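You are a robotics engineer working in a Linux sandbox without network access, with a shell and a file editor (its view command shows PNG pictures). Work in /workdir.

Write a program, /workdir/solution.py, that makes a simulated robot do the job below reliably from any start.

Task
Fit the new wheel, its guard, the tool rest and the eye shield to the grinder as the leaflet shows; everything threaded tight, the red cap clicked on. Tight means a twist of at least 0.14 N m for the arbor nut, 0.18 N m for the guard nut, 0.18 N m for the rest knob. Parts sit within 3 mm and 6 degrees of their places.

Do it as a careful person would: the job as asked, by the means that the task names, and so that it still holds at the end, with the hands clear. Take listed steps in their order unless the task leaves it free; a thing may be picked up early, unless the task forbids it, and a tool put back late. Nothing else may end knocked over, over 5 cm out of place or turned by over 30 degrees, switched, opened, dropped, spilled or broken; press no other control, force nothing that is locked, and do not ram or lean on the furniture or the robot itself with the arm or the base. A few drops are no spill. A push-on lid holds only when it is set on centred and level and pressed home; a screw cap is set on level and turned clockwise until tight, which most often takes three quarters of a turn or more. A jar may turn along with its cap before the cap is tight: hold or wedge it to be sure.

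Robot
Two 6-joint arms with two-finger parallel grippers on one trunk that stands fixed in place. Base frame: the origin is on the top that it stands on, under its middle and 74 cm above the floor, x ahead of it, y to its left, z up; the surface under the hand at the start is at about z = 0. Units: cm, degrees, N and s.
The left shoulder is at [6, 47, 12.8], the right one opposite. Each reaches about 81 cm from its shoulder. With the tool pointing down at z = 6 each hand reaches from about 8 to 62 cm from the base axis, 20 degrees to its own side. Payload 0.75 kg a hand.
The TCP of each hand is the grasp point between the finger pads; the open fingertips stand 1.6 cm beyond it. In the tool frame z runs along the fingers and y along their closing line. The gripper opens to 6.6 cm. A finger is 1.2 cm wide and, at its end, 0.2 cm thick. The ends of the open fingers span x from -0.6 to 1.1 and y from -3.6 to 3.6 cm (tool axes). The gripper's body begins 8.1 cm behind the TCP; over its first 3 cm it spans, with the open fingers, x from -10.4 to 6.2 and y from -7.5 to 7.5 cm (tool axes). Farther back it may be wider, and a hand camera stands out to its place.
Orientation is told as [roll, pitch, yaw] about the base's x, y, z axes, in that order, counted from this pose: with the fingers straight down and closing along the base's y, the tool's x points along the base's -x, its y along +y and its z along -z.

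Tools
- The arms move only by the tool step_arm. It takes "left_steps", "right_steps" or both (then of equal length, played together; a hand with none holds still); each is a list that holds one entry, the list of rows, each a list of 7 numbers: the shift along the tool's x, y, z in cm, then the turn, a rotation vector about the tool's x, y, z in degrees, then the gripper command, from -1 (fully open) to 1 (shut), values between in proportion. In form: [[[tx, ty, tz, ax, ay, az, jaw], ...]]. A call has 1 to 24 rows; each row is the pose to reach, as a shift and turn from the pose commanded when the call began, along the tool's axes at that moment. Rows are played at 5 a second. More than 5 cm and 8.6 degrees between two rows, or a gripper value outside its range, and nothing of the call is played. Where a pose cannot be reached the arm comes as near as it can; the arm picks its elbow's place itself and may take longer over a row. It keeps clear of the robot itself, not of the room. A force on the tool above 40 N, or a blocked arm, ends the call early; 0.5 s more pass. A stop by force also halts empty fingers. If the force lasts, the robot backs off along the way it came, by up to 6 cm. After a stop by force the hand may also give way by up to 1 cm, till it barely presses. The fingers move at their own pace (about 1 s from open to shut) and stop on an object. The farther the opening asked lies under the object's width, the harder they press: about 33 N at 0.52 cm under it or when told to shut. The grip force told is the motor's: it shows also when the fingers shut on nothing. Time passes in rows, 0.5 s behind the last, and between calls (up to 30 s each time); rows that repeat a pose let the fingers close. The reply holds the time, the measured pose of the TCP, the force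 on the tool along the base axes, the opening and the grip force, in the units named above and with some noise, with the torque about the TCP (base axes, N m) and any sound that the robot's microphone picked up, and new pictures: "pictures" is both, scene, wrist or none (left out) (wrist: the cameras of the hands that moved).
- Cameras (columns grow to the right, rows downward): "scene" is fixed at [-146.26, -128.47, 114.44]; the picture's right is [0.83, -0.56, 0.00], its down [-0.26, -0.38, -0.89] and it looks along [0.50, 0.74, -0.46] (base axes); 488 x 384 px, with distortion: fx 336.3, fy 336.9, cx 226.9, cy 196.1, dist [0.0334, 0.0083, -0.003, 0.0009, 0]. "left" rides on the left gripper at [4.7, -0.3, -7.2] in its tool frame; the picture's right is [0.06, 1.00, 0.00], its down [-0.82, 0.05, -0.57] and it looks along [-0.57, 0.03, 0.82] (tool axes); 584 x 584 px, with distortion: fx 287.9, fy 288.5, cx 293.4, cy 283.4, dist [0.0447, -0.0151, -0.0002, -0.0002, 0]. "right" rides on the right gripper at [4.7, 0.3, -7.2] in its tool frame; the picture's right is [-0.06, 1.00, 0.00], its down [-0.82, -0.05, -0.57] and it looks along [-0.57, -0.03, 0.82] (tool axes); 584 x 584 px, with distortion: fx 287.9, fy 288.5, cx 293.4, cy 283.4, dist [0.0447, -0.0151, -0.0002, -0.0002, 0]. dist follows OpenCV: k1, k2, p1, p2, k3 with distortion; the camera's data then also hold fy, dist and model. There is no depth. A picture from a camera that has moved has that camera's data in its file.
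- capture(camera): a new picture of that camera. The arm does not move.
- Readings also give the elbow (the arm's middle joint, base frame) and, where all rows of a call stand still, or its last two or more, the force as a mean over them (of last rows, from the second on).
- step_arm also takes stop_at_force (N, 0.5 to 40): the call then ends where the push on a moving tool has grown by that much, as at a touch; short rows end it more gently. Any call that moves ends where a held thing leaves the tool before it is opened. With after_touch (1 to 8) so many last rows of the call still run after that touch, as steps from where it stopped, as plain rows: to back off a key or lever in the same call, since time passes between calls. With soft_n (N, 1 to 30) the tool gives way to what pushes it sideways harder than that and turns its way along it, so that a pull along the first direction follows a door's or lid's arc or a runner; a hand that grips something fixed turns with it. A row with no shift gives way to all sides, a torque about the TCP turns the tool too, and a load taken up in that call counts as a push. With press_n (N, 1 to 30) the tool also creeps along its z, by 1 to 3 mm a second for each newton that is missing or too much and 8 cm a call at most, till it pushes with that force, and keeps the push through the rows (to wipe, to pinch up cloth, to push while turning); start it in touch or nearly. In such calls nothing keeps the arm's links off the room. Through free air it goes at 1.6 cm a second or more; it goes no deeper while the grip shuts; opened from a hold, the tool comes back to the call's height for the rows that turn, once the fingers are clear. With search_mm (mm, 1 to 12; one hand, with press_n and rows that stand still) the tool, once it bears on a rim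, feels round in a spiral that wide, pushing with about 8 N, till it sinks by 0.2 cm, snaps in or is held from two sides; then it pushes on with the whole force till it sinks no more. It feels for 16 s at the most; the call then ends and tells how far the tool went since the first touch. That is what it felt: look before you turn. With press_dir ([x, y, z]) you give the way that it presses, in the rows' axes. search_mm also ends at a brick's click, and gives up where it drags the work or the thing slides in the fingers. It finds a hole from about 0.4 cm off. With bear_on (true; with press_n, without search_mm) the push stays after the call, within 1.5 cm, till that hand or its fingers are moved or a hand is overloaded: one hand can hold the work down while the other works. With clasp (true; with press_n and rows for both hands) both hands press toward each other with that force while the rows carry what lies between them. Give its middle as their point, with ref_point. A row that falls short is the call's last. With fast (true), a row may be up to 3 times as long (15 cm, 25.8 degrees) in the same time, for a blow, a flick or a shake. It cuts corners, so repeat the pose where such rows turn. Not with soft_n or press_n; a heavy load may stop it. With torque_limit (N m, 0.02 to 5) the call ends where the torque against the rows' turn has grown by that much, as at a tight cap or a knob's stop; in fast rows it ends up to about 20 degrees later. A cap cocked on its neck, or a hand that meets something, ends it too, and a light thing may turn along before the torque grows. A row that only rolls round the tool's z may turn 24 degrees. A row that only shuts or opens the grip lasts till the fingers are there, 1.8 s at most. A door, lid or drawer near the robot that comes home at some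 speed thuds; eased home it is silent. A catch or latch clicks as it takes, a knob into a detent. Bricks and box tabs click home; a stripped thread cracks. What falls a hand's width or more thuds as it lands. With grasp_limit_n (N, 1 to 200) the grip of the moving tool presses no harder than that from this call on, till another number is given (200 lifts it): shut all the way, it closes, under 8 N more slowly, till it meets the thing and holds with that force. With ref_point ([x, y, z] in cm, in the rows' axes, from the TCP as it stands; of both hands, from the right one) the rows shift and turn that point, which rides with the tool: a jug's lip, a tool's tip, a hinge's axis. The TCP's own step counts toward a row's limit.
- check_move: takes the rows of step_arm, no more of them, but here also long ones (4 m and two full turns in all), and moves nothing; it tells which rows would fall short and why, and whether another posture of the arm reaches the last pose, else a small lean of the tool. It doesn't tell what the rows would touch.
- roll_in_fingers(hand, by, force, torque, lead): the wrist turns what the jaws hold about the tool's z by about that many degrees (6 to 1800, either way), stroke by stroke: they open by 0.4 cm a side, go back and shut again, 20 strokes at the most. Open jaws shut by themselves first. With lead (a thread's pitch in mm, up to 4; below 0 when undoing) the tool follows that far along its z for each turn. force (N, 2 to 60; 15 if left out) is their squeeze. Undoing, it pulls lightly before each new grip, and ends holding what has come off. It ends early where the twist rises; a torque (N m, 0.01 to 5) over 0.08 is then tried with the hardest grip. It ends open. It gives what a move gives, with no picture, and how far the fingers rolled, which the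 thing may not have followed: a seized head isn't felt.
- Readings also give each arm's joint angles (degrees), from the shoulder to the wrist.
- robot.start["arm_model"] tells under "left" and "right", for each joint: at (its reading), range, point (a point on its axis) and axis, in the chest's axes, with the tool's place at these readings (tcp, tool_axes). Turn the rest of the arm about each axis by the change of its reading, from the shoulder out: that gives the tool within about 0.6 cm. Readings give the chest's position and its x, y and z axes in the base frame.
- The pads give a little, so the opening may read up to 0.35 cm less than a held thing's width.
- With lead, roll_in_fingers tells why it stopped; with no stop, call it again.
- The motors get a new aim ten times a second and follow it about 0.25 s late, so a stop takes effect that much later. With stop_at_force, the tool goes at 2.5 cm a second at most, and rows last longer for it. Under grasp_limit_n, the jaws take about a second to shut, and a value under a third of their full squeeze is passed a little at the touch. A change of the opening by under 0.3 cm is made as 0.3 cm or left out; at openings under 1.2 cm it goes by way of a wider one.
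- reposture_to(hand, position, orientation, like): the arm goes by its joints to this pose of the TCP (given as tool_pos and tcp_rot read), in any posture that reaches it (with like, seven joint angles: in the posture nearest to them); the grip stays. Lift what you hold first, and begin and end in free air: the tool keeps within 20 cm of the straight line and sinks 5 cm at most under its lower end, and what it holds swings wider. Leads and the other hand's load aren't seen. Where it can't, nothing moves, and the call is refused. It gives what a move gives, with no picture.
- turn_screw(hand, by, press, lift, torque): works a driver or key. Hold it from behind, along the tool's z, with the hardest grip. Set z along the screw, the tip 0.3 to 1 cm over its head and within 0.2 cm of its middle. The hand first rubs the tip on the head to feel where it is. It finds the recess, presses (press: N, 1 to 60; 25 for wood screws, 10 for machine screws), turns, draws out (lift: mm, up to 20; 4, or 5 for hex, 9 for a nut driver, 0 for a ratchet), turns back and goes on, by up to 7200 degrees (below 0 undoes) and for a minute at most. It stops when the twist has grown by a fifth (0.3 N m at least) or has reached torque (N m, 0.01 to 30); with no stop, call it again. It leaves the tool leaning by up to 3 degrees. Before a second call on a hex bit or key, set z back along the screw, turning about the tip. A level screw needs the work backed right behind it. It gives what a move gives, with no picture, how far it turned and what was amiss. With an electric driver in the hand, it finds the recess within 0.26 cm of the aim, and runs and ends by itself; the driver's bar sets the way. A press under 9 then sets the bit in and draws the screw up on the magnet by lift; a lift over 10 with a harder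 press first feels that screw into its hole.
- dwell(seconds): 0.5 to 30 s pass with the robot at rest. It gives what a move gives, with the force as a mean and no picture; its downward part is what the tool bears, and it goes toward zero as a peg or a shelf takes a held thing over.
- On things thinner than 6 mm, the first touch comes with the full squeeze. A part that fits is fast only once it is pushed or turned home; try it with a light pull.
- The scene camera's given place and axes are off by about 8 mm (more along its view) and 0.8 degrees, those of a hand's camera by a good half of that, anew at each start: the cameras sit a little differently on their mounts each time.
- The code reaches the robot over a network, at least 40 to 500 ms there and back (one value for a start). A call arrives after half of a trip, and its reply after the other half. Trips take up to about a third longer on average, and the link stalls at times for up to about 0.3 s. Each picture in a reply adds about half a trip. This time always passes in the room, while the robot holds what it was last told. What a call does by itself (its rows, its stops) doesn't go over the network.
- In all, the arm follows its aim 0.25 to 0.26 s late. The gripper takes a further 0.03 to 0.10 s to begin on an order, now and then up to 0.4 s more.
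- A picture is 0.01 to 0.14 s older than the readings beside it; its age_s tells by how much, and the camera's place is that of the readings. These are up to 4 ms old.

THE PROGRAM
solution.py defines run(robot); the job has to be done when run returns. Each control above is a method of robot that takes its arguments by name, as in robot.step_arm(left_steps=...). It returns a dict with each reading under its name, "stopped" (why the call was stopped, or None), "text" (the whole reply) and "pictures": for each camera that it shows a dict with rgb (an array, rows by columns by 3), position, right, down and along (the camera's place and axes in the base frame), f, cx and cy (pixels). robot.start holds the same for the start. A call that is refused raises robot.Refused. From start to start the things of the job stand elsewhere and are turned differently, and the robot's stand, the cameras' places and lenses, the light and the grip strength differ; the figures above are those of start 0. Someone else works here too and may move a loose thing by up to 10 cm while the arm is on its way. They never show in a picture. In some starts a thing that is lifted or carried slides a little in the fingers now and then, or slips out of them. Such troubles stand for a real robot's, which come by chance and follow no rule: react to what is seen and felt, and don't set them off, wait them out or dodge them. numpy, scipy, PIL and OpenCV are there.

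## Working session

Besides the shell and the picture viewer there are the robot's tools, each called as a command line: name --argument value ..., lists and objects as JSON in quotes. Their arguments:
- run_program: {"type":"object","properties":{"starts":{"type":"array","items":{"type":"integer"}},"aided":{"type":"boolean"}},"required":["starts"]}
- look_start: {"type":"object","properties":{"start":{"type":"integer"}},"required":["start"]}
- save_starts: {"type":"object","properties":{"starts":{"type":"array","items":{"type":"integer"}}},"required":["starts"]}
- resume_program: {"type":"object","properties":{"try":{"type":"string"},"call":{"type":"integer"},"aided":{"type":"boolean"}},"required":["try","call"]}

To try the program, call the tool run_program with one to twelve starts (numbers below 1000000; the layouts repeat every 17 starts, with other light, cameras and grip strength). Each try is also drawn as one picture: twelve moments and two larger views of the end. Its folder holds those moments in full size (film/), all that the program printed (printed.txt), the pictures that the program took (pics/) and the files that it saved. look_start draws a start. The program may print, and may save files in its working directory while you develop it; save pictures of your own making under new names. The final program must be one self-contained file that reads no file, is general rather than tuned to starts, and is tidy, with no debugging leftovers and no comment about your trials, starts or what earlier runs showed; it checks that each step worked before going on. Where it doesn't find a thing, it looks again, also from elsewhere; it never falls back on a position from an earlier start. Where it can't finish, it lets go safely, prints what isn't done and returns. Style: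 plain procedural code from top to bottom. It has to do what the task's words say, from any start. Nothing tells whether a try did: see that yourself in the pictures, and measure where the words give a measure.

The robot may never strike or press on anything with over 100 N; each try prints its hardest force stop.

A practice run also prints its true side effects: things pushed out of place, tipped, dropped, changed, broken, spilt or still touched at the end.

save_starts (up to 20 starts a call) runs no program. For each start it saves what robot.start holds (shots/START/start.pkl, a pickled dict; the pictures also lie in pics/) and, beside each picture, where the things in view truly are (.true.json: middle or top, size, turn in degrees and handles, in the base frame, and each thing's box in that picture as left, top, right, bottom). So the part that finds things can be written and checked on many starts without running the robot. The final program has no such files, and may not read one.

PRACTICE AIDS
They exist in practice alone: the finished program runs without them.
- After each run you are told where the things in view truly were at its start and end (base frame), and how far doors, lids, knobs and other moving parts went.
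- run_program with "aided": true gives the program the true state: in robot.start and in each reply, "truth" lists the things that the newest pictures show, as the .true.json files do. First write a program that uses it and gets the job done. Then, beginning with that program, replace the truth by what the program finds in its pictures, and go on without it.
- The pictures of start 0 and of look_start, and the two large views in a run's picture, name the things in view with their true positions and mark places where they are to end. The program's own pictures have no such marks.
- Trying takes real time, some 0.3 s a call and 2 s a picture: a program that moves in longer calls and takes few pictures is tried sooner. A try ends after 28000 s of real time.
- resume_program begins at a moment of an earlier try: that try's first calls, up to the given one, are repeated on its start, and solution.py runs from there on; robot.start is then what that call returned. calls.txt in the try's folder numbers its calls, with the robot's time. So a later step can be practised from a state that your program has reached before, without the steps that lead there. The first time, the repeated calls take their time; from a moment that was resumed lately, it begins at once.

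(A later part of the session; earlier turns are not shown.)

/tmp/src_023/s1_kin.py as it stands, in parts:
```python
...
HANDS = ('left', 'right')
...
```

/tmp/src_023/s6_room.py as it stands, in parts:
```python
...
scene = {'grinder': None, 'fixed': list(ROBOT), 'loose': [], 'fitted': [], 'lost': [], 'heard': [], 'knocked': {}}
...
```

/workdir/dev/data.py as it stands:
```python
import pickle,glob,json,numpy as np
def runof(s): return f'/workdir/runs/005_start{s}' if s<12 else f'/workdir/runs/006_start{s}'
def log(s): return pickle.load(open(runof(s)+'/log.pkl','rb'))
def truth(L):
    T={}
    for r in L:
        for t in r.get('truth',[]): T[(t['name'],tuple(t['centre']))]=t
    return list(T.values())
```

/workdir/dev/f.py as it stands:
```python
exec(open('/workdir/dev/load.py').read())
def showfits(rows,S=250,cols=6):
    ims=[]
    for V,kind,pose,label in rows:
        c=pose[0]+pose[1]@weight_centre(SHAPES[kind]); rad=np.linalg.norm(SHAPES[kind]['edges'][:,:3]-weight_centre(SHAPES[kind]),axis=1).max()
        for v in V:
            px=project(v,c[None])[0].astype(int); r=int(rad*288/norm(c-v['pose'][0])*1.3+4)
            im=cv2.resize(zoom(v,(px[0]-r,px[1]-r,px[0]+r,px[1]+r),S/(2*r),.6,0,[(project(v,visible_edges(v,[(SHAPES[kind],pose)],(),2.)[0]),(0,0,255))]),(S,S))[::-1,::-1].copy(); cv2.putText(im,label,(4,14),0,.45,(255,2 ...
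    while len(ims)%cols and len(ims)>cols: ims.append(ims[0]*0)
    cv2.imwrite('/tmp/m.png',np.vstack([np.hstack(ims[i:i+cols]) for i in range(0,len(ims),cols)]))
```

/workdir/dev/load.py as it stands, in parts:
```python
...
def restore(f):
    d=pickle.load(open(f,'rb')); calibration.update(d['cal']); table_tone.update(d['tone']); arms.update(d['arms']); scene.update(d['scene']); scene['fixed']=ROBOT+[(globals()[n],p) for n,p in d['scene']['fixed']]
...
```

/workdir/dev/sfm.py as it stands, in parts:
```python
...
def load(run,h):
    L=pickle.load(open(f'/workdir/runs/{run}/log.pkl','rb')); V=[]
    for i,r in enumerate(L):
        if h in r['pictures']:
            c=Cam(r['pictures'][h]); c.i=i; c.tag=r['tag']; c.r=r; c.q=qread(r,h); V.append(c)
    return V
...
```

```bash
cd /workdir; awk '$1>=39 && $1<=112' runs/023_start1000/out.txt | cut -c1-190; awk '$1>=264 && $1<=300' runs/023_start1000/out.txt | cut -c1-190
```

```text
39    fits [0.86, 0.86, 0.86]
39 seen 0.86 [-0.03  0.03  0.  ] rot [-0.  -0.1 -0. ] true 
39 STEP 0 bearing 485
39 ===== guard back 5.16 left 10.0 [50.06 10.53 -0.  ] l0.0 y134 True 486 64
43   close 0.64 0.61 [50.12 10.56 -0.  ] l0.0 y134 true 
44   close 0.47 0.59 [50.14 10.56 -0.  ] l0.0 y135 true 
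46   near [-0.02 -0.02 -0.  ] F [-1.1  0.6  2.5] T [ 0.12  0.12 -0.03] w 6.61 g 0.1
48 picked F [ 0.3 -0.2 -5.5] T [-0.1  -0.15 -0.03] w 4.71 g 33.2 [-0.01  0.   -0.15] rot [ 0.  -0.   0.1]
51   put [0.03 0.05 0.03] F [1.1 0.8 3.4] T [ 0.13  0.32 -0.07] w 4.71 g 33.7
52 ===== guard back 2.66 left 30.0 [46.04 14.05  0.  ] l0.0 y120  529 65
54   close 0.58 0.63 [46.01 13.96 -0.  ] l0.0 y119 true 
55   close 0.46 0.62 [46.   13.95 -0.  ] l0.0 y119 true 
57   near [-0.11  0.04 -0.08] F [-0.5  2.   2.6] T [0.13 0.14 0.12] w 6.61 g 0.1
59 picked F [-0.3 -0.2 -4.8] T [-0.13 -0.12 -0.11] w 4.71 g 32.1 [-0.01 -0.   -0.21] rot [ 0.1 -0.   0.2]
64    fits [0.68, 0.68, 0.68, 0.67]
64 measured 0.68 [ 0.04 -0.14 -0.08  0.23  0.05  0.58] [35.24 -6.8  19.24] l0.7 y1 true 
64 aim [0.2  0.02 6.64] rot [0.7 0.  0.7] F [  8.2 -14.5   3.3] T [0.21 0.07 0.02] w 4.71 g 32.8
64   floor 0.0
65   sink 18.85 [0.08 0.01 6.29] rot [ 0.3 -0.3  0.3] F [  8.4 -14.1   2.4] T [ 0.25  0.07 -0.01] w 4.71 g 33.1
66   sink 17.8 [0.01 0.08 5.27] rot [ 0.1 -0.4 -0.2] F [  7.5 -10.7  -2.1] T [-0.13  0.05 -0.25] w 4.71 g 32.7
67    fits [0.66, 0.65, 0.66, 0.65]
67 measured 0.66 [ 0.03  0.01  0.02 -0.08  0.01 -0.01] [35.03 -6.77 17.87] l0.4 y0 true 
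68   sink 15.67 [ 0.06 -0.02  3.27] rot [-0.1 -0.2  0.1] F [  7.3 -11.5   2. ] T [ 0.2   0.08 -0.04] w 4.71 g 32.9
69   sink 13.67 [-0.01  0.01  1.62] rot [-0.3 -0.1 -0. ] F [ 6.4 -9.5  0.1] T [ 0.19  0.08 -0.06] w 4.71 g 32.7
70   sink 12.9 [ 0.08 -0.01  0.96] rot [-0.4 -0.4  0. ] F [ 1.3 -3.2  1.6] T [ 0.19  0.11 -0.12] w 4.71 g 32.5
71   sink 12.9 [ 0.05 -0.04  0.31] rot [-0.  -0.1  0. ] F [ 1. -1.  3.] T [ 0.17  0.12 -0.06] w 4.71 g 32.7
72   sink 12.5 [ 0.05 -0.06  0.  ] rot [-0.2  0.   0.2] F [ 2.  -0.2  5.7] T [ 0.29  0.34 -0.14] w 4.71 g 32.5
72 down True
74    fits [0.71, 0.7, 0.7]
74 seen 0.71 [ 0.04 -0.06 -0.  ] rot [ 0. -0.  0.] true 
74 STEP 1 guard back 621
74 ===== collar 0.37 right 10.0 [14.13 -2.37 -0.  ] l0.0 y96  622 68
77   close 0.76 0.68 [14.11 -2.38 -0.  ] l0.0 y96 true 
78   close 0.73 0.6 [14.13 -2.37 -0.  ] l0.0 y96 true 
80   near [ 0.02 -0.1  -0.05] F [0.1 1.5 3.2] T [-0.21 -0.01  0.  ] w 4.29 g 0.0
82 picked F [ 0.   0.3 -4.6] T [ 0.17  0.   -0.02] w 2.36 g 33.3 [-0.06  0.   -0.11] rot [ 0.2 -0.1  0.1]
86    fits [0.76, 0.76, 0.77, 0.77]
86 measured 0.76 [ 0.07 -0.02  0.02  0.07  1.14  0.  ] [35.01 -6.9  19.57] l1.1 y1 true 
86 aim [-0.03 -0.08  6.57] rot [ 0.3  1.  -0. ] F [5.3 8.8 3.6] T [-0.08  0.13 -0.01] w 2.36 g 32.9
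86   floor 0.1999999999999993
87   sink 18.45 [-0.04  0.02  5.52] rot [ 0.4 -0.   0. ] F [4.  5.6 0.7] T [ 0.05 -0.03 -0.01] w 2.36 g 33.7
88   sink 17.4 [-0.03 -0.1   4.45] rot [ 0.  -0.1 -0.1] F [5.1 7.  2.8] T [-0.1   0.07 -0.02] w 2.36 g 32.5
89    fits [0.73, 0.72, 0.72, 0.72]
89 measured 0.73 [ 0.01  0.   -0.02  0.04  0.35  0.  ] [35.02 -6.94 17.37] l0.3 y1 true 
90   sink 14.25 [-0.06 -0.02  1.44] rot [ 0.3 -0.1  0. ] F [2.3 1.9 3.8] T [-0.15  0.16 -0.02] w 2.36 g 33.4
91   sink 13.2 [0.03 0.04 0.11] rot [0.1 0.1 0.2] F [3.7 3.7 2.9] T [-0.16  0.04 -0.07] w 2.36 g 32.8
91 down True
93    fits [0.32, 0.33, 0.38]
93 seen 0.38 [0.06 0.16 3.79] rot [-0.7  5.5  0. ] true 
96   near [-0.03 -0.09  1.2 ] F [-0.3 -1.4 15.1] T [-0.18  0.39 -0.12] w 2.7 g 0.1
97   near [-0.02 -0.1   1.2 ] F [-2.  -4.5 15.6] T [-0.12  0.26 -0.02] w 2.7 g 0.0
98   near [-0.01 -0.1   1.2 ] F [-2.3 -3.5 16.2] T [-0.07  0.17  0.04] w 2.7 g 0.1
106 search collar [35.04 -6.82 13.  ] 3 [(0.09, '[31.4  -0.4   1.51] l104.2 y24')] true 
110 search collar [35.04 -6.82 13.  ] 3 [(0.67, '[35.05 -6.83 13.04] l0.0 y1'), (0.5, '[ 38.53 -10.28  14.19] l90.2 y-65'), (0.48, '[39.32 -9.71 13.65] l89.1 y111')] true 
110 STEP 2 collar 785
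110 ===== flange 0.25 right 20.0 [13.02 14.43 -0.  ] l0.0 y84  785 79
264 STEP 7 arbor nut 1417
264 ===== sleeve 0.96 right 20.0 [ 27.77 -26.94  -0.  ] l0.0 y-0  1418 106
266   close 0.63 0.66 [ 27.64 -26.97  -0.  ] l0.0 y0 true 
267   close 0.68 0.49 [ 27.62 -26.95  -0.  ] l0.0 y0 true 
269   near [-0.01 -0.13 -0.04] F [0.3 0.9 2.9] T [-0.18  0.07 -0.12] w 3.12 g 0.0
271 picked F [-0.4  1.1 -4.5] T [ 0.13 -0.13  0.12] w 1.1 g 33.4 [ 0.02  0.   -0.16] rot [ 0.1  0.2 -0. ]
275    fits [0.77, 0.78, 0.78, 0.78]
275 measured 0.77 [ 0.16  0.23 -0.26 -0.36  0.33  0.  ] [43.2  -6.64 19.65] l0.5 y61 true 
275 aim [0.06 0.09 6.75] rot [-0.4  0.3 -0.1] F [9.2 9.9 4.7] T [-0.18  0.14 -0.02] w 1.1 g 33.0
275   floor 0.0
276   sink 18.85 [ 0.   -0.03  5.99] rot [-0.1 -0.1 -0.2] F [9.5 9.2 4.1] T [-0.12  0.22 -0.02] w 1.1 g 33.2
277   sink 17.8 [ 0.04 -0.02  5.32] rot [ 0.2 -0.5 -0.2] F [6.  7.  1.5] T [ 0.29 -0.22 -0.01] w 1.1 g 33.5
278    fits [0.81, 0.82, 0.81, 0.82]
278 measured 0.81 [-0.09 -0.13  0.1   0.14 -0.12  0.  ] [43.15 -6.73 18.27] l0.8 y60 true 
278 down False
280    fits [0.82, 0.82, 0.82, 0.82]
280 measured 0.82 [ 0.06  0.1  -0.08  0.06 -0.04  0.  ] [43.17 -6.78 19.91] l0.3 y61 true 
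280 aim [ 0.03 -0.05  7.01] rot [-0.2 -0.2 -0.1] F [-8.8 -8.  -6.3] T [ 0.1  -0.11 -0.04] w 1.1 g 33.2
280   floor 0.0
281   sink 18.85 [ 0.01 -0.01  5.21] rot [-0.5  0.5 -0. ] F [8.7 9.9 4.4] T [-0.11  0.17  0.  ] w 1.1 g 33.0
282   sink 17.72 [-0.01 -0.1   4.94] rot [ 0.2 -0.3 -0.2] F [11.1 12.   3.1] T [ 0.    0.03 -0.01] w 1.1 g 33.3
283    fits [0.81, 0.82, 0.82, 0.82]
283 measured 0.81 [-0.01 -0.01  0.04  0.6  -0.45  0.  ] [43.17 -6.82 17.87] l1.1 y60 true 
284   sink 15.67 [-0.02 -0.02  2.8 ] rot [-0.1 -0.  -0.3] F [5.  6.5 3.4] T [-0.12  0.13 -0.03] w 1.1 g 32.6
285   sink 13.5 [0.02 0.03 0.47] rot [ 0.  -0.  -0.3] F [4.1 5.2 2.9] T [-0.15  0.19  0.04] w 1.1 g 33.1
286   sink 12.8 [ 0.01 -0.   -0.21] rot [ 0.  -0.1 -0.4] F [7.3 7.9 5.9] T [-0.23  0.15  0.01] w 1.1 g 32.6
286 down True
288    fits [0.83, 0.84, 0.84]
288 seen 0.83 [ 0.07  0.03 -0.37] rot [-0.4  0.5 -0. ] true 
291   near [-0.01 -0.03 -0.04] F [ 0.2 -1.8  1.8] T [-0.14  0.14  0.  ] w 1.82 g 0.0
294    fits [0.8, 0.81, 0.81, 0.81]
294 measured 0.8 [ 0.06  0.04  0.12  0.18 -0.38  0.  ] [43.23 -6.57 19.97] l0.9 y61 true 
294 aim [0.09 0.17 7.07] rot [ 0.3 -0.8  0.4] F [-7.9 -8.4 -6.8] T [ 0.18 -0.12  0.03] w 1.1 g 32.8
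294   floor 0.0
295   sink 18.85 [-0.04  0.07  5.75] rot [-0.2  0.5  0.1] F [5.4 6.4 3.2] T [-0.17  0.16  0.01] w 1.1 g 32.3
296   sink 17.65 [-0.04 -0.03  5.14] rot [ 0.2 -0.2 -0. ] F [8.3 8.4 3.8] T [-0.13  0.02  0.01] w 1.1 g 33.2
297    fits [0.77, 0.77, 0.78, 0.78]
297 measured 0.77 [ 0.06  0.07 -0.04  0.51 -0.46 -0.  ] [43.17 -6.67 17.99] l1.0 y61 true 
298   sink 15.79 [0.03 0.09 3.11] rot [ 0.2  0.  -0.3] F [8.1 7.9 4.6] T [-0.05  0.16  0.01] w 1.1 g 33.3
299   sink 13.81 [0.07 0.11 1.13] rot [ 0.3 -0.2 -0.5] F [ 9.9 11.8  3.3] T [-0.14  0.1   0.  ] w 1.1 g 33.3
300   sink 13.2 [0.05 0.15 0.6 ] rot [ 0.6 -0.1 -0.2] F [9.4 9.7 4. ] T [-0.14  0.13  0.01] w 1.1 g 33.0
```

View /workdir/runs/023_start1000/film.png

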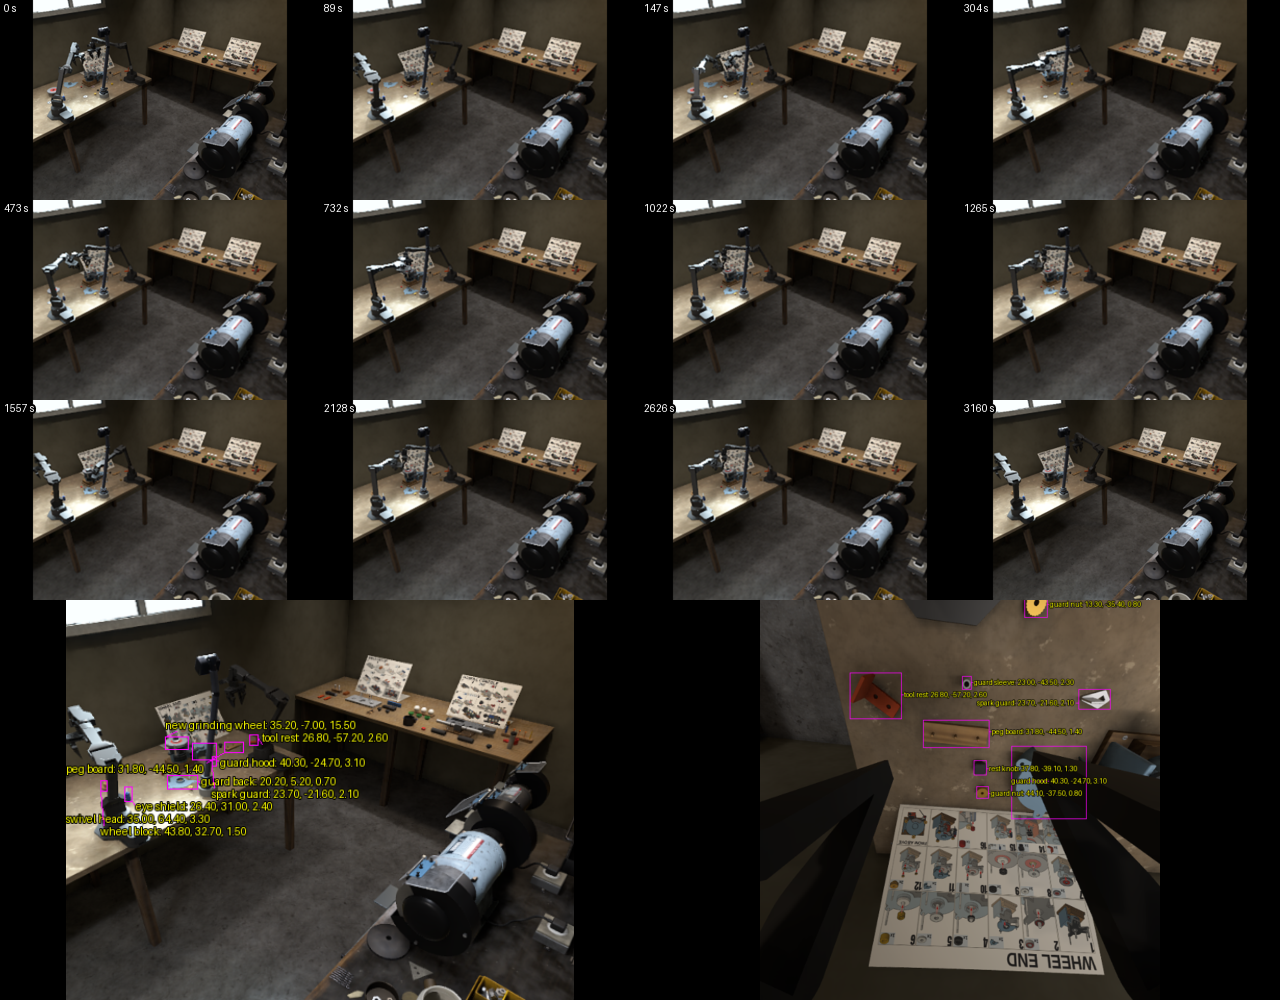

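```bash
cd /workdir; ls runs/023_start1000/*.pkl | grep -E "(seen|aim)0(8|9)"; ls runs/023_start1004/*.pkl | grep -E "(seen|aim)0(7|8|9)"; cat /tmp/sh.py | head -30; python - <<'E'
import pickle,cv2,numpy as np
ims=[]
for f in ['runs/023_start1000/seen093.pkl','runs/023_start1004/seen084.pkl']:
    d=pickle.load(open(f,'rb'))
    ims.append(np.hstack([(255*(v['rgb']/255.)**.7).astype(np.uint8)[::-1,::-1,::-1] for v in d['views']]))
cv2.imwrite('/tmp/a.png',np.vstack(ims))
E
```

```text
runs/023_start1000/aim086.pkl
runs/023_start1000/aim089.pkl
runs/023_start1000/seen093.pkl
runs/023_start1004/aim076.pkl
runs/023_start1004/aim079.pkl
runs/023_start1004/seen084.pkl
exec(open('/workdir/dev/f.py').read())
rows=[]
for a in sys.argv[2:]:
    run,n=a.split(':'); n,*m=n.split('@')
    d=pickle.load(open(f'runs/{run}/search{int(n):03d}.pkl','rb')); restore(f'runs/{run}/scene{int(n):03d}.pkl')
    pose=d['found'][0][1] if not m and d['found'] else upright(*[float(x) for x in m[0].split(',')])
    V=d['views']; V=(V+V+V)[:3]
    rows.append((V,d['kind'],pose,a[9:]+(' %.2f'%d['found'][0][0] if d['found'] else '')))
showfits(rows,int(sys.argv[1]))
```

View /tmp/a.png

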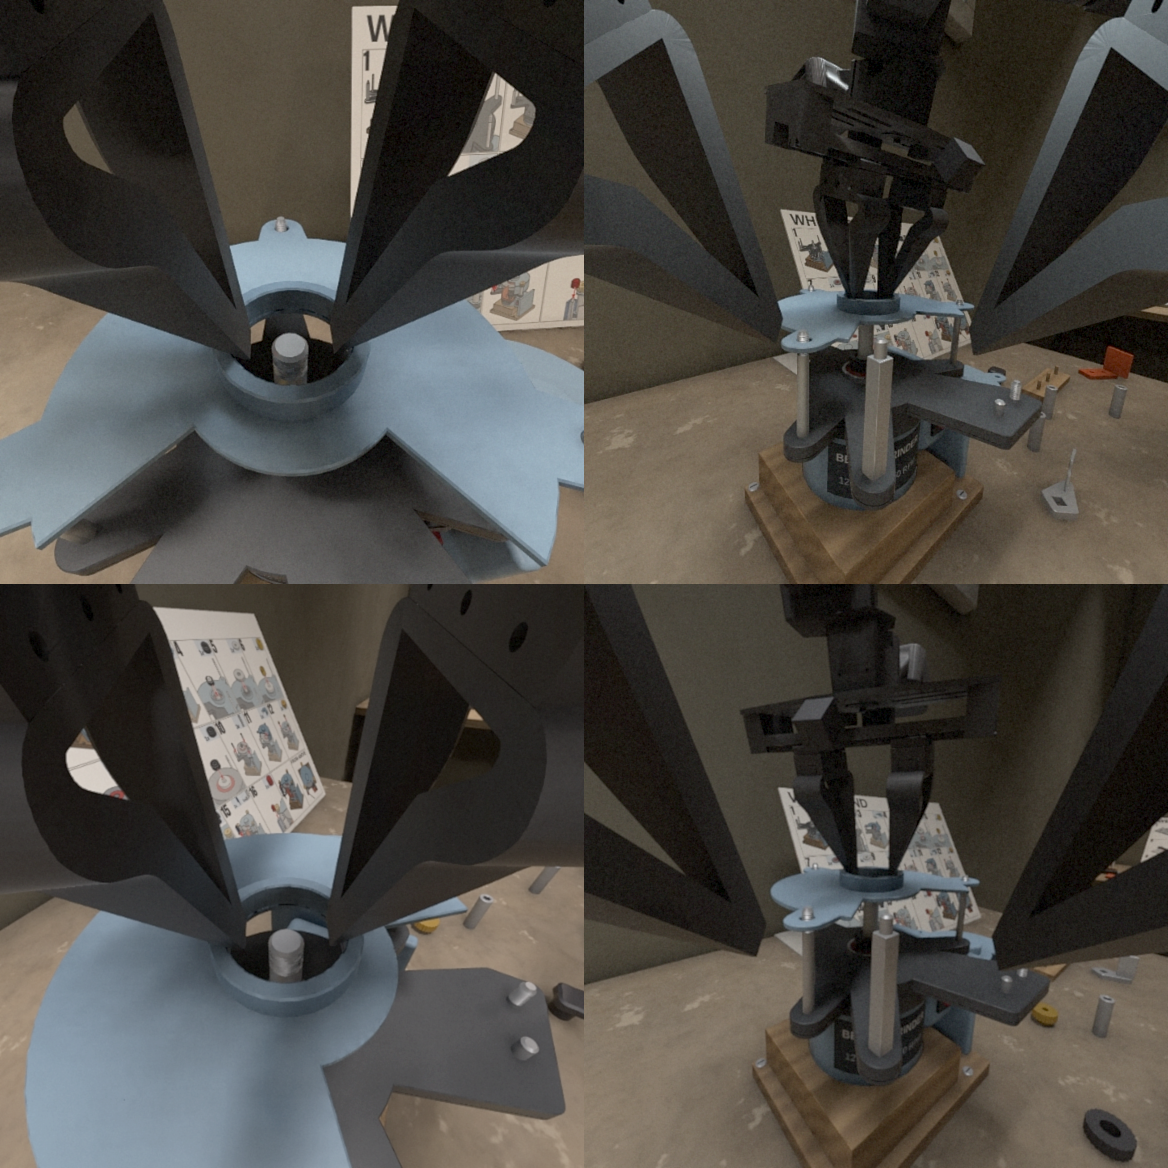

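```bash
cd /workdir; awk '$1>=130' runs/023_start1006/out.txt | cut -c1-180 | head -100
```

```text
130   sink 15.28 [0.07 0.09 0.43] rot [ 0.2 -0.3 -0.1] F [ 7.2 10.7  3.5] T [ 0.    0.07 -0.01] w 2.35 g 27.6
131   sink 14.7 [0.07 0.09 0.02] rot [ 0.5 -0.4 -0.1] F [7.5 9.  7.6] T [-0.03  0.07 -0.02] w 2.35 g 28.1
131 down True
133    fits [0.84, 0.83, 0.84]
133 seen 0.84 [-0.   -0.01  0.01] rot [ 0.5 -0.7  0. ] true 
133 STEP 4 bush 778
133 ===== wheel 7.67 left 20.0 [51.7 36.2  3. ] l0.0 y36  783 75
137   close 0.38 0.74 [51.86 36.31  3.  ] l0.0 y36 true 
138   close 0.39 0.66 [52.03 36.24  3.  ] l0.0 y36 true 
140   near [-0.02  0.01 -0.05] F [2.  0.4 2.1] T [ 0.03  0.12 -0.05] w 6.6 g 0.0
142 picked F [ 0.6  0.1 -8.2] T [ 0.07 -0.06  0.03] w 5.08 g 27.4 [ 0.01  0.   -0.17] rot [-0.   0.1 -0.1]
146    fits [0.66, 0.67, 0.67, 0.67]
146 measured 0.66 [ 0.02 -0.12 -0.18 -2.45  0.18  0.01] [39.96 -2.03 18.87] l2.0 y96 true 
146 aim [-0.1  -0.1   4.07] rot [-1.9  0.6  0.1] F [ 10.  -14.6   0.3] T [ 0.11  0.3  -0.05] w 5.08 g 27.8
153   put [ 0.06 -0.04  0.11] F [-1.3  4.4  6.3] T [-0.47 -0.13  0.22] w 5.06 g 27.3
154 ===== wheel 5.82 right -15.0 [24.07 15.95  0.  ] l0.0 y108  853 79
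158   close 0.57 0.72 [23.69 16.11 -0.  ] l0.0 y108 true 
159   close 0.56 0.69 [23.74 16.16 -0.  ] l0.0 y108 true 
161   near [-0.03  0.06  0.11] F [-1.8 -9.7  0.8] T [-0.07  0.08  0.05] w 6.6 g 0.1
163 picked F [ -3.7 -11.5  -5. ] T [0.06 0.12 0.02] w 5.04 g 28.0 [-0.1   0.    0.15] rot [ 0.3 -0.1 -0.3]
164   ! step_arm stopped in row 4 (right hand): the force on the tool passed its limit at 40 N (the readings are from after the stop); the commanded pose is now the measured one
170   put [-0.04  0.13  0.18] F [ -3.7 -13.6  -2.8] T [0.08 0.19 0.01] w 5.04 g 28.0
171 ===== wheel 6.0 right -15.0 [23.96 16.14  0.  ] l0.0 y108  893 83
173   close 0.61 0.73 [23.84 16.05 -0.  ] l0.0 y108 true 
174   close 0.37 0.67 [23.79 16.12 -0.  ] l0.0 y108 true 
180 search wheel [23.79 16.12 -0.  ] 3 [(0.85, '[23.98 16.14 -0.  ] l0.0 y0'), (0.26, '[24.   16.88  3.  ] l0.0 y0'), (0.25, '[24.5  16.64  3.  ] l0.0 y0')] true 
180 ===== wheel 6.0 right -15.0 [23.98 16.14 -0.  ] l0.0 y108  926 88
183   close 0.6 0.73 [23.83 16.08 -0.  ] l0.0 y108 true 
184   close 0.58 0.67 [23.87 16.1  -0.  ] l0.0 y108 true 
186   near [-0.01 -0.06 -0.14] F [0.5 1.2 1.6] T [-0.15  0.    0.04] w 6.6 g 0.1
188 picked F [ -2.7 -10.5  -4.6] T [0.07 0.11 0.01] w 5.08 g 27.6 [ 0.03  0.   -0.1 ] rot [ 0.  -0.   0.2]
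189   ! step_arm stopped in row 4 (right hand): the force on the tool passed its limit at 40 N (the readings are from after the stop); the commanded pose is now the measured one
195   put [0.01 0.3  0.39] F [2.  8.9 2.8] T [-0.38  0.13  0.  ] w 5.06 g 26.8
196 ===== wheel 7.42 right 20.0 [24.01 16.35  0.  ] l0.0 y-132  966 93
198   close 0.55 0.8 [23.92 16.19 -0.  ] l0.0 y-132 true 
199   close 0.53 0.77 [23.85 16.2  -0.  ] l0.0 y-132 true 
201   near [-0.01 -0.07 -0.04] F [ -3.1 -10.1   1.6] T [-0.09  0.02 -0.05] w 6.55 g 0.1
203 picked F [ -3.6 -11.2  -6.2] T [ 0.07 -0.18  0.01] w 5.13 g 27.7 [-0.02  0.   -0.15] rot [-0.  -0.3  0.1]
204   ! step_arm stopped in row 4 (right hand): the force on the tool passed its limit at 40 N (the readings are from after the stop); the commanded pose is now the measured one
210   put [0.08 0.25 0.22] F [1.3 4.9 5.7] T [-0.43 -0.08 -0.05] w 5.08 g 26.2
211 ===== wheel 7.38 right 20.0 [24.08 16.27  0.  ] l0.0 y-132  1001 98
213   close 0.65 0.83 [24.19 16.18 -0.  ] l0.0 y-132 true 
214   close 0.58 0.76 [24.14 16.19 -0.  ] l0.0 y-132 true 
216   near [ 0.04 -0.01  0.1 ] F [-2.3 -9.8  1.5] T [-0.16  0.06 -0.02] w 6.58 g 0.0
218 picked F [-2.3 -7.8 -7.8] T [ 0.02 -0.18  0.04] w 5.13 g 28.3 [ 0.05  0.   -0.05] rot [0.1 0.2 0.4]
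219   ! step_arm stopped in row 4 (right hand): the force on the tool passed its limit at 40 N (the readings are from after the stop); the commanded pose is now the measured one
223   put [-0.03 -0.06  0.02] F [ 0.8  3.4 -4.8] T [-0.27  0.04 -0.02] w 5.13 g 28.0
224 ===== wheel 5.79 right -15.0 [23.98 15.94  0.  ] l0.0 y108  1029 101
226   close 0.65 0.72 [24.13 16.02 -0.  ] l0.0 y108 true 
227   close 0.51 0.7 [24.16 16.04 -0.  ] l0.0 y108 true 
229   near [ 0.02  0.01 -0.08] F [ -3.5 -14.1  -0.8] T [ 0.14 -0.03 -0.02] w 6.6 g 0.1
231 picked F [ -3.  -12.2  -5.5] T [0.07 0.13 0.03] w 5.13 g 28.1 [ 0.01  0.   -0.08] rot [-0.1  0.2  0.1]
232   ! step_arm stopped in row 4 (right hand): the force on the tool passed its limit at 40 N (the readings are from after the stop); the commanded pose is now the measured one
238   put [ 0.01  0.17 -0.02] F [ 4.2 14.1  9.9] T [-0.27  0.24  0.04] w 5.13 g 28.2
239 ===== wheel 7.32 right 20.0 [24.02 16.19  0.  ] l0.0 y-132  1063 106
242   close 0.59 0.81 [23.97 16.04 -0.  ] l0.0 y-132 true 
243   close 0.54 0.74 [23.9  16.03 -0.  ] l0.0 y-132 true 
245   near [-0.    0.05  0.19] F [-3.  -9.8  0.7] T [-0.15  0.01 -0.03] w 6.6 g 0.1
246   near [-0.04  0.04 -0.  ] F [0.4 0.5 1.2] T [ 0.   -0.04  0.  ] w 6.6 g 0.1
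248 picked F [-0.5 -1.2 -7.8] T [-0.01 -0.16  0.02] w 5.08 g 27.1 [-0.04  0.   -0.05] rot [ 0.  -0.1  0. ]
249   ! step_arm stopped in row 4 (right hand): the force on the tool passed its limit at 40 N (the readings are from after the stop); the commanded pose is now the measured one
255   put [0.05 0.03 0.08] F [-2.2 -5.5  5.4] T [-0.05 -0.15 -0.15] w 5.08 g 26.5
256 ===== wheel 5.94 right -15.0 [24.08 16.06  0.  ] l0.0 y108  1105 110
258   close 0.59 0.73 [24.16 15.98 -0.  ] l0.0 y108 true 
259   close 0.52 0.68 [24.2  16.02 -0.  ] l0.0 y108 true 
261   near [0.   0.08 0.23] F [-1.5 -6.6  1.8] T [-0.15  0.08  0.06] w 6.58 g 0.0
262   near [-0.01  0.01 -0.19] F [-1.  -2.1  0.6] T [ 0.04  0.04 -0.02] w 6.58 g 0.0
264 picked F [ -3.6 -11.   -5.2] T [0.09 0.08 0.01] w 5.13 g 28.3 [ 0.06  0.   -0.04] rot [-0.   0.4  0.1]
265   ! step_arm stopped in row 4 (right hand): the force on the tool passed its limit at 40 N (the readings are from after the stop); the commanded pose is now the measured one
271   put [0.08 0.06 0.16] F [ -3.7 -13.3  -1.6] T [-0.01  0.04 -0.02] w 5.08 g 26.6
272 ===== wheel 5.95 right -15.0 [24.09 16.07  0.  ] l0.0 y108  1142 113
274   close 0.58 0.73 [24.01 15.87 -0.  ] l0.0 y108 true 
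275   close 0.48 0.69 [24.03 15.9  -0.  ] l0.0 y108 true 
277   near [-0.05 -0.12 -0.37] F [ -2.3 -11.7   1.1] T [ 0.13 -0.03  0.  ] w 6.58 g 0.0
279 picked F [ -3.1 -11.   -5.8] T [0.1  0.1  0.01] w 5.2 g 27.8 [ 0.13  0.   -0.35] rot [0.1 0.3 0.3]
280   ! step_arm stopped in row 4 (right hand): the force on the tool passed its limit at 40 N (the readings are from after the stop); the commanded pose is now the measured one
286   put [-0.01  0.26  0.83] F [-1.4 -2.   3.2] T [-0.5   0.08 -0.03] w 5.13 g 26.0
287 ===== wheel 7.38 right 20.0 [24.  16.3  0. ] l0.0 y-132  1176 118
289   close 0.54 0.8 [23.91 16.14 -0.  ] l0.0 y-132 true 
290   close 0.56 0.76 [23.82 16.12 -0.  ] l0.0 y-132 true 
292   near [0.02 0.05 0.1 ] F [-2.1 -9.4 -0.1] T [-0.09  0.07  0.01] w 6.6 g 0.1
294 picked F [-2.8 -8.3 -7.3] T [ 0.02 -0.21  0.01] w 5.08 g 28.3 [0.19 0.   0.03] rot [ 0.1 -0.  -0.1]
295   ! step_arm stopped in row 4 (right hand): the force on the tool passed its limit at 40 N (the readings are from after the stop); the commanded pose is now the measured one
300   put [0.   0.08 0.01] F [ -4.9 -14.7  -2.4] T [-0.12 -0.15 -0.02] w 5.06 g 27.9
301 ===== wheel 5.94 right -15.0 [24.   16.08  0.  ] l0.0 y108  1211 121
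303   close 0.59 0.74 [24.25 16.11 -0.  ] l0.0 y108 true 
304   close 0.54 0.72 [24.27 16.18 -0.  ] l0.0 y108 true 
306   near [0.05 0.05 0.1 ] F [ -1.9 -10.7   0.2] T [-0.14  0.09  0.03] w 6.58 g 0.1
308 picked F [ -3.5 -11.9  -4.5] T [ 0.07  0.12 -0.04] w 5.11 g 26.0 [-0.02  0.   -0.14] rot [ 0.1  0.  -0.1]
309   ! step_arm stopped in row 4 (right hand): the force on the tool passed its limit at 40 N (the readings are from after the stop); the commanded pose is now the measured one
315   put [-0.06  0.06  0.23] F [ -5.6 -13.2  -2.1] T [0.1  0.15 0.  ] w 5.11 g 26.3
317 END 5 ['wheel', 'flange', 'arbor nut', 'sleeve', 'sleeve', 'sleeve', 'hood', 'guard nut', 'guard nut', 'guard nut', 'tool rest', 'knob', 'spark guard', 'eye shield', 'cap'] 124
```

```bash
cd /workdir; awk '$1>=225' runs/023_start1009/out.txt | cut -c1-200 | tail -32; OMP_NUM_THREADS=1 python /tmp/sh.py 300 023_start1004:96 023_start1004:99; cat dev/f.py | head -40
```

```text
242   near [ 0.07  0.   -0.12] F [ 0.9 -1.2  2.7] T [0.12 0.11 0.09] w 3.1 g 0.1
244 picked F [-0.2  0.1 -4.6] T [-0.06 -0.11 -0.15] w 1.2 g 27.9 [-0.03  0.   -0.19] rot [ 0.1  0.2 -0.2]
248    fits [0.78, 0.8, 0.8, 0.8]
248 measured 0.78 [ 0.05  0.14 -0.15  0.06 -0.07 -0.  ] [31.79 10.43 19.6 ] l0.2 y73 true 
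248 aim [-0.21  0.27  6.7 ] rot [-0.2  0.1  0.3] F [4.2 7.  2.6] T [-0.13  0.1   0.04] w 1.2 g 28.0
248   floor 0.0
249   sink 18.85 [-0.1   0.02  6.17] rot [ 0.2  0.1 -0.1] F [ 5.5 10.9  4. ] T [-0.16  0.05 -0.01] w 1.2 g 28.0
250   sink 17.8 [-0.04 -0.04  4.99] rot [0.2 0.1 0. ] F [ 7.2 13.9  4. ] T [-0.09 -0.06  0.03] w 1.2 g 28.3
251    fits [0.8, 0.8, 0.8, 0.8]
251 measured 0.8 [ 0.03  0.11 -0.05  0.11  0.03 -0.  ] [31.99 10.09 17.87] l0.3 y72 true 
252   sink 15.67 [-0.07 -0.04  3.29] rot [ 0.3  0.  -0.1] F [2.1 6.5 4.1] T [-0.17  0.02 -0.02] w 1.2 g 28.6
253   sink 13.99 [-0.05 -0.05  0.75] rot [-0.4  0.2 -0.1] F [0.5 0.3 3.3] T [-0.19  0.03  0.01] w 1.2 g 28.2
254   sink 13.2 [-0.01  0.04  0.03] rot [-0.   0.2 -0.2] F [3.7 5.8 6.8] T [-0.27  0.06  0.04] w 1.2 g 28.0
254 down True
256    fits [0.84, 0.84, 0.79]
256 seen 0.84 [ 0.    0.   -0.03] rot [-0.2  0.2 -0. ] true 
256 STEP 9 sleeve 1237
256 ===== sleeve 6.2 right -30.0 [ 15.91 -39.5    0.  ] l0.0 y24  1241 88
259   close 0.66 0.83 [ 15.96 -39.49   0.  ] l0.0 y24 true 
260   close 0.47 0.78 [ 15.91 -39.52   0.  ] l0.0 y24 true 
261   ! step_arm {'right hand out of reach, approached as far as the arm can': "row 4 (row 4: the arm would meet the robot's body; short by 0.5 cm and 0.0 degrees)"}
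262   ! step_arm {'right hand out of reach, approached as far as the arm can': "row 3 (row 3: the arm would meet the robot's body; short by 0.3 cm and 0.0 degrees)"}
262   near [0.56 0.28 1.07] F [0.9 0.8 2.7] T [ 0.    0.02 -0.03] w 3.07 g 0.2
263   near [0.57 0.29 1.14] F [0.3 0.6 2.7] T [-0.12  0.14  0.02] w 3.07 g 0.1
264   near [0.62 0.32 1.16] F [1.  1.  3.7] T [-0.06  0.13  0.02] w 3.07 g 0.0
266 picked F [ 0.9 -0.5 -4.6] T [ 0.1  -0.17  0.  ] w 1.1 g 28.1 [-0.    0.    1.29] rot [-0.  -0.2 -0.1]
269   ! step_arm stopped in row 1 (right hand): the held thing left the tool; the commanded pose is now the measured one
269 LOST right [32.14 -8.74 18.76] l9.0 y-163
274 search sleeve [32.14 -8.74 18.76] 3 [(0.69, '[35.12 -9.43  0.63] l90.9 y-96'), (0.62, '[30.59 -8.45  0.36] l90.7 y83'), (0.34, '[48.86 -7.86  1.2 ] l0.0 y-0')] true 
278 search sleeve [32.92 -8.97  0.6 ] 3 [(0.67, '[35.08 -9.19  0.48] l89.6 y-104'), (0.65, '[30.69 -8.3   0.47] l90.4 y81'), (0.55, '[34.99 -9.85  0.79] l95.0 y-57')] true 
278 no plan
279 END 10 ['sleeve', 'hood', 'guard nut', 'guard nut', 'guard nut', 'tool rest', 'knob', 'spark guard', 'eye shield', 'cap'] 1313
exec(open('/workdir/dev/load.py').read())
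def showfits(rows,S=250,cols=6):
    ims=[]
    for V,kind,pose,label in rows:
        c=pose[0]+pose[1]@weight_centre(SHAPES[kind]); rad=np.linalg.norm(SHAPES[kind]['edges'][:,:3]-weight_centre(SHAPES[kind]),axis=1).max()
        for v in V:
            px=project(v,c[None])[0].astype(int); r=int(rad*288/norm(c-v['pose'][0])*1.3+4)
            im=cv2.resize(zoom(v,(px[0]-r,px[1]-r,px[0]+r,px[1]+r),S/(2*r),.6,0,[(project(v,visible_edges(v,[(SHAPES[kind],pose)],(),2.)[0]),(0,0,255))]),(S,S))[::-1,::-1].copy(); cv2.putText(im,label,(4,14),0,.45,(255,255,255),1); ims.append(im)
    while len(ims)%cols and len(ims)>cols: ims.append(ims[0]*0)
    cv2.imwrite('/tmp/m.png',np.vstack([np.hstack(ims[i:i+cols]) for i in range(0,len(ims),cols)]))
```

View /tmp/m.png

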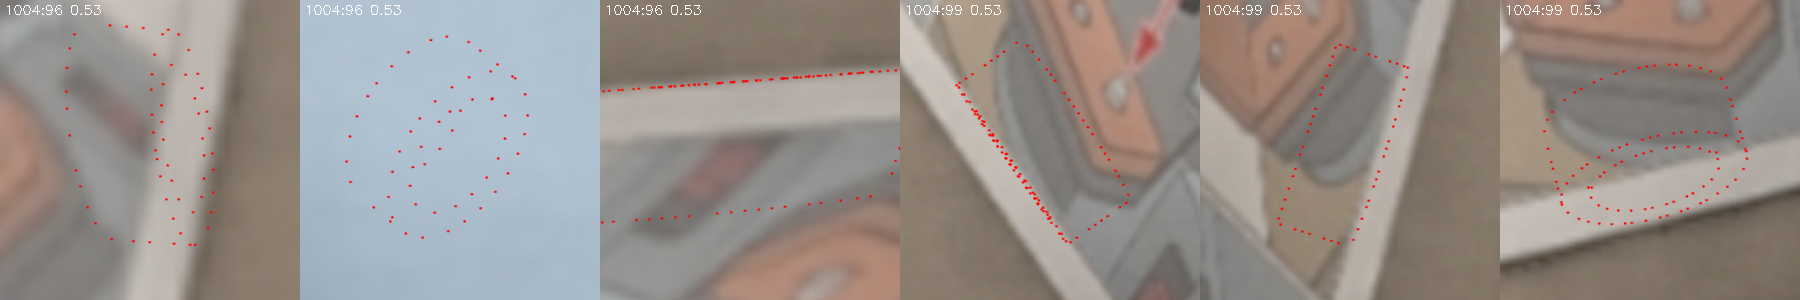

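```bash
cd /workdir; cat > /tmp/t.py <<'E'
exec(open('/workdir/dev/load.py').read())
C=pickle.load(open('runs/023_start1006/calls.pkl','rb'))
restore('runs/023_start1006/after4.pkl')
print(scene['grinder'][0],[(p['kind'],p['pose'][0].round(1)) for p in scene['loose']])
for i in [141,145,146,147,148,149,152,162,163,164,165,166,187,188,189,202,203,204]:
    n,k,hs,cmd,r=C[i]
    print(i+1,n,hs,{a:b for a,b in k.items()},r.get('stopped'))
    for h in HANDS:
        if h+'_tool_pos' in r: print('    ',h,r[h+'_tool_pos'],r[h+'_tcp_rot'],r[h+'_joint angles'],r[h+'_wrist_force'])
E
python /tmp/t.py | cut -c1-250; sed -n '175,200p' runs/023_start1006/calls.txt | cut -c1-300
```

```text
[40.07 -1.93 -0.  ] [('wheel', array([51.7, 36.2,  3. ])), ('block', array([51.7, 36.2,  0. ])), ('hood', array([ 42.7, -22.9,  -0. ])), ('cap', array([18. ,  1.2,  0. ])), ('arbor nut', array([10.8, -7.8,  0. ])), ('guard nut', array([ 50.8, -37.2, 
142 step_arm ['left'] {} None
     left [49.96, 39.2, 10.88] [1.1, -21.0, -145.9] [4.0, 30.7, 0.0, 70.9, 13.7, 94.4, -142.6] [0.6, 0.1, -8.2]
     right [23.82, -44.24, 30.73] [-1.3, -0.6, 9.7] [10.2, -31.7, 0.0, 103.8, -1.3, 107.4, 0.1] [1.6, -0.6, 0.6]
146 capture [] {'camera': 'right'} None
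147 step_arm ['left'] {} None
     left [36.31, -2.25, 23.44] [-0.4, -19.9, -85.6] [54.8, 39.6, 0.0, 30.7, 10.4, 92.7, -28.9] [-7.5, 11.6, -10.0]
     right [28.06, -7.83, 20.66] [-0.3, -42.6, 31.0] [72.1, -2.0, 0.0, 106.7, -37.6, 47.5, 60.3] [0.8, 0.7, 2.2]
148 step_arm ['right'] {} None
     left [36.34, -2.25, 23.53] [-0.4, -20.0, -85.6] [54.8, 39.8, 0.0, 30.3, 10.4, 92.8, -28.9] [-7.3, 9.0, -8.2]
     right [24.25, -44.26, 31.02] [-1.2, -0.5, 9.8] [9.8, -30.7, 0.0, 102.6, -1.2, 107.7, -0.4] [3.2, 1.4, 2.2]
149 step_arm ['left'] {} None
     left [23.89, 19.67, 5.98] [2.1, -18.0, 178.2] [48.1, 9.7, 0.0, 113.5, 15.4, 68.6, -140.6] [-0.2, -0.9, -1.7]
     right [24.18, -44.34, 30.97] [-1.1, -0.4, 9.7] [9.5, -30.8, 0.0, 102.7, -1.1, 107.7, -0.6] [2.4, 2.1, 2.1]
150 step_arm ['left'] {} None
     left [24.0, 19.67, 3.5] [2.1, -18.0, 178.1] [48.0, 12.5, 0.0, 115.1, 15.9, 64.4, -142.0] [-0.3, -1.8, -1.7]
     right [24.16, -44.35, 30.96] [-1.1, -0.4, 9.7] [9.5, -30.9, 0.0, 102.8, -1.1, 107.8, -0.6] [3.3, 1.4, 1.5]
153 step_arm ['left'] {} None
     left [24.05, 19.54, 2.91] [2.0, -18.1, 178.5] [48.0, 13.5, 0.0, 115.1, 16.1, 63.5, -142.0] [-1.3, 4.4, 6.3]
     right [24.13, -44.36, 30.95] [-1.1, -0.3, 9.7] [9.5, -30.9, 0.0, 102.8, -1.1, 107.8, -0.6] [2.6, 0.7, 1.1]
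163 step_arm ['right'] {} None
     left [23.72, 43.89, 31.77] [-1.0, -1.3, -12.0] [8.8, -31.6, 0.0, 101.6, 1.1, 108.8, -2.9] [2.0, -1.2, 0.7]
     right [20.53, 14.46, 7.17] [1.2, 14.3, -72.4] [74.6, 60.2, 0.0, 22.2, 6.8, 84.9, 147.2] [-3.7, -11.5, -5.0]
164 step_arm ['right'] {} stopped in row 4 (right hand): the force on the tool passed its limit at 40 N (the readings are from after the stop); the commanded pose is now the measured one
     left [23.72, 43.89, 31.78] [-1.0, -1.3, -12.0] [8.8, -31.6, 0.0, 101.6, 1.1, 108.7, -2.8] [-0.1, 1.2, 0.5]
     right [20.06, 12.15, 3.32] [-3.0, 8.1, -73.3] [74.4, 59.8, 0.0, 29.6, 6.9, 85.4, 147.2] [1.9, 3.9, -1.9]
165 reposture_to [] {'hand': 'right', 'position': [20.15749776714505, 12.504181146144937, 5.400278221472437], 'orientation': [-1.8463316887520633, 9.907657331728322, -73.1038404300234], 'like': [74.4, 59.8, 0.0, 29.6, 6.9, 85.4, 147.2]} None
     left [23.72, 43.89, 31.78] [-1.0, -1.3, -12.0] [8.8, -31.6, 0.0, 101.6, 1.1, 108.7, -2.8] [0.0, -0.5, -0.1]
     right [20.04, 12.11, 3.29] [-3.1, 8.0, -73.3] [74.4, 59.8, 0.0, 29.6, 6.9, 85.5, 147.2] [2.5, 6.8, -2.5]
166 step_arm ['right'] {} None
     left [23.72, 43.89, 31.78] [-1.0, -1.3, -12.0] [8.8, -31.6, 0.0, 101.6, 1.1, 108.8, -2.8] [0.2, 0.4, -0.1]
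     right [20.81, 14.37, 4.65] [0.8, 14.0, -72.4] [74.2, 59.8, 0.0, 27.8, 7.1, 80.2, 146.2] [1.7, 5.3, -6.9]
167 step_arm ['right'] {} None
     left [23.72, 43.88, 31.78] [-1.0, -1.3, -12.0] [8.8, -31.6, 0.0, 101.6, 1.1, 108.8, -2.8] [0.1, 0.1, -0.6]
     right [20.82, 14.34, 3.33] [1.2, 14.5, -72.4] [74.3, 58.3, 0.0, 33.3, 7.1, 75.6, 145.8] [4.6, 17.1, -2.9]
188 step_arm ['right'] {} None
     left [24.06, 43.77, 31.41] [-0.8, -0.2, -12.2] [9.3, -30.5, 0.0, 101.6, 0.8, 108.7, -2.6] [2.3, -1.5, -0.4]
     right [20.55, 14.42, 7.39] [0.7, 14.3, -71.6] [74.3, 61.7, 0.0, 18.9, 7.4, 87.1, 146.4] [-2.7, -10.5, -4.6]
189 step_arm ['right'] {} stopped in row 4 (right hand): the force on the tool passed its limit at 40 N (the readings are from after the stop); the commanded pose is now the measured one
     left [24.05, 43.76, 31.42] [-0.8, -0.2, -12.2] [9.3, -30.5, 0.0, 101.6, 0.8, 108.7, -2.6] [0.0, 0.2, 0.4]
     right [20.03, 12.27, 3.23] [-3.5, 7.9, -72.5] [74.3, 61.7, 0.0, 26.0, 7.3, 87.6, 146.5] [-3.8, -14.4, -4.6]
190 reposture_to [] {'hand': 'right', 'position': [20.13042253388223, 12.622280625804004, 5.317959148200156], 'orientation': [-2.3310041996011304, 9.715453923350294, -72.2865425466416], 'like': [74.3, 61.7, 0.0, 26.0, 7.3, 87.6, 146.5]} None
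     left [24.05, 43.77, 31.41] [-0.8, -0.2, -12.2] [9.3, -30.5, 0.0, 101.6, 0.8, 108.7, -2.6] [0.1, 0.1, -0.1]
     right [20.01, 12.21, 3.32] [-3.7, 7.7, -72.5] [74.3, 62.0, 0.0, 25.2, 7.3, 88.3, 146.6] [-2.9, -12.5, -4.6]
203 step_arm ['right'] {} None
     left [24.05, 43.76, 31.4] [-0.7, -0.2, -12.2] [9.4, -30.5, 0.0, 101.7, 0.8, 108.8, -2.6] [-0.8, 0.3, -0.4]
     right [26.78, 13.89, 8.71] [-0.8, -20.4, 48.4] [74.1, 56.2, 0.0, 28.2, -9.6, 77.5, 26.4] [-3.6, -11.2, -6.2]
204 step_arm ['right'] {} stopped in row 4 (right hand): the force on the tool passed its limit at 40 N (the readings are from after the stop); the commanded pose is now the measured one
     left [24.05, 43.76, 31.4] [-0.7, -0.2, -12.2] [9.4, -30.5, 0.0, 101.7, 0.8, 108.8, -2.6] [-0.1, 0.2, 0.4]
     right [25.82, 11.44, 4.75] [-4.2, -12.9, 49.2] [74.3, 56.1, 0.0, 34.8, -9.5, 79.4, 26.5] [-3.0, -7.5, -3.6]
205 reposture_to [] {'hand': 'right', 'position': [25.905450807527476, 11.757239546039086, 6.873293945707541], 'orientation': [-3.3392395714448644, -14.850224061301223, 48.988789171186234], 'like': [74.3, 56.1, 0.0, 34.8, -9.5, 79.4, 26.5]} None
     left [24.05, 43.76, 31.4] [-0.7, -0.2, -12.2] [9.4, -30.5, 0.0, 101.7, 0.8, 108.8, -2.6] [-0.3, 1.1, 0.4]
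     right [25.83, 11.4, 4.59] [-4.4, -12.9, 49.3] [74.3, 56.1, 0.0, 35.1, -9.5, 79.2, 26.4] [1.7, 6.5, -2.9]
175 447.0 s step_arm
176 452.1 s step_arm
177 457.6 s step_arm
178 458.6 s step_arm
179 461.7 s step_arm
180 464.7 s step_arm
181 472.3 s step_arm
182 473.1 s reposture_to
183 478.6 s step_arm
184 480.4 s step_arm
185 481.7 s step_arm
186 483.5 s step_arm
187 485.2 s step_arm
188 487.9 s step_arm
189 489.2 s step_arm
190 490.2 s reposture_to
191 491.6 s step_arm
192 492.7 s step_arm
193 494.1 s step_arm
194 495.5 s step_arm
195 496.9 s step_arm
196 500.3 s step_arm
197 505.8 s reposture_to
198 511.2 s step_arm
199 513.1 s step_arm
200 514.8 s step_arm
```

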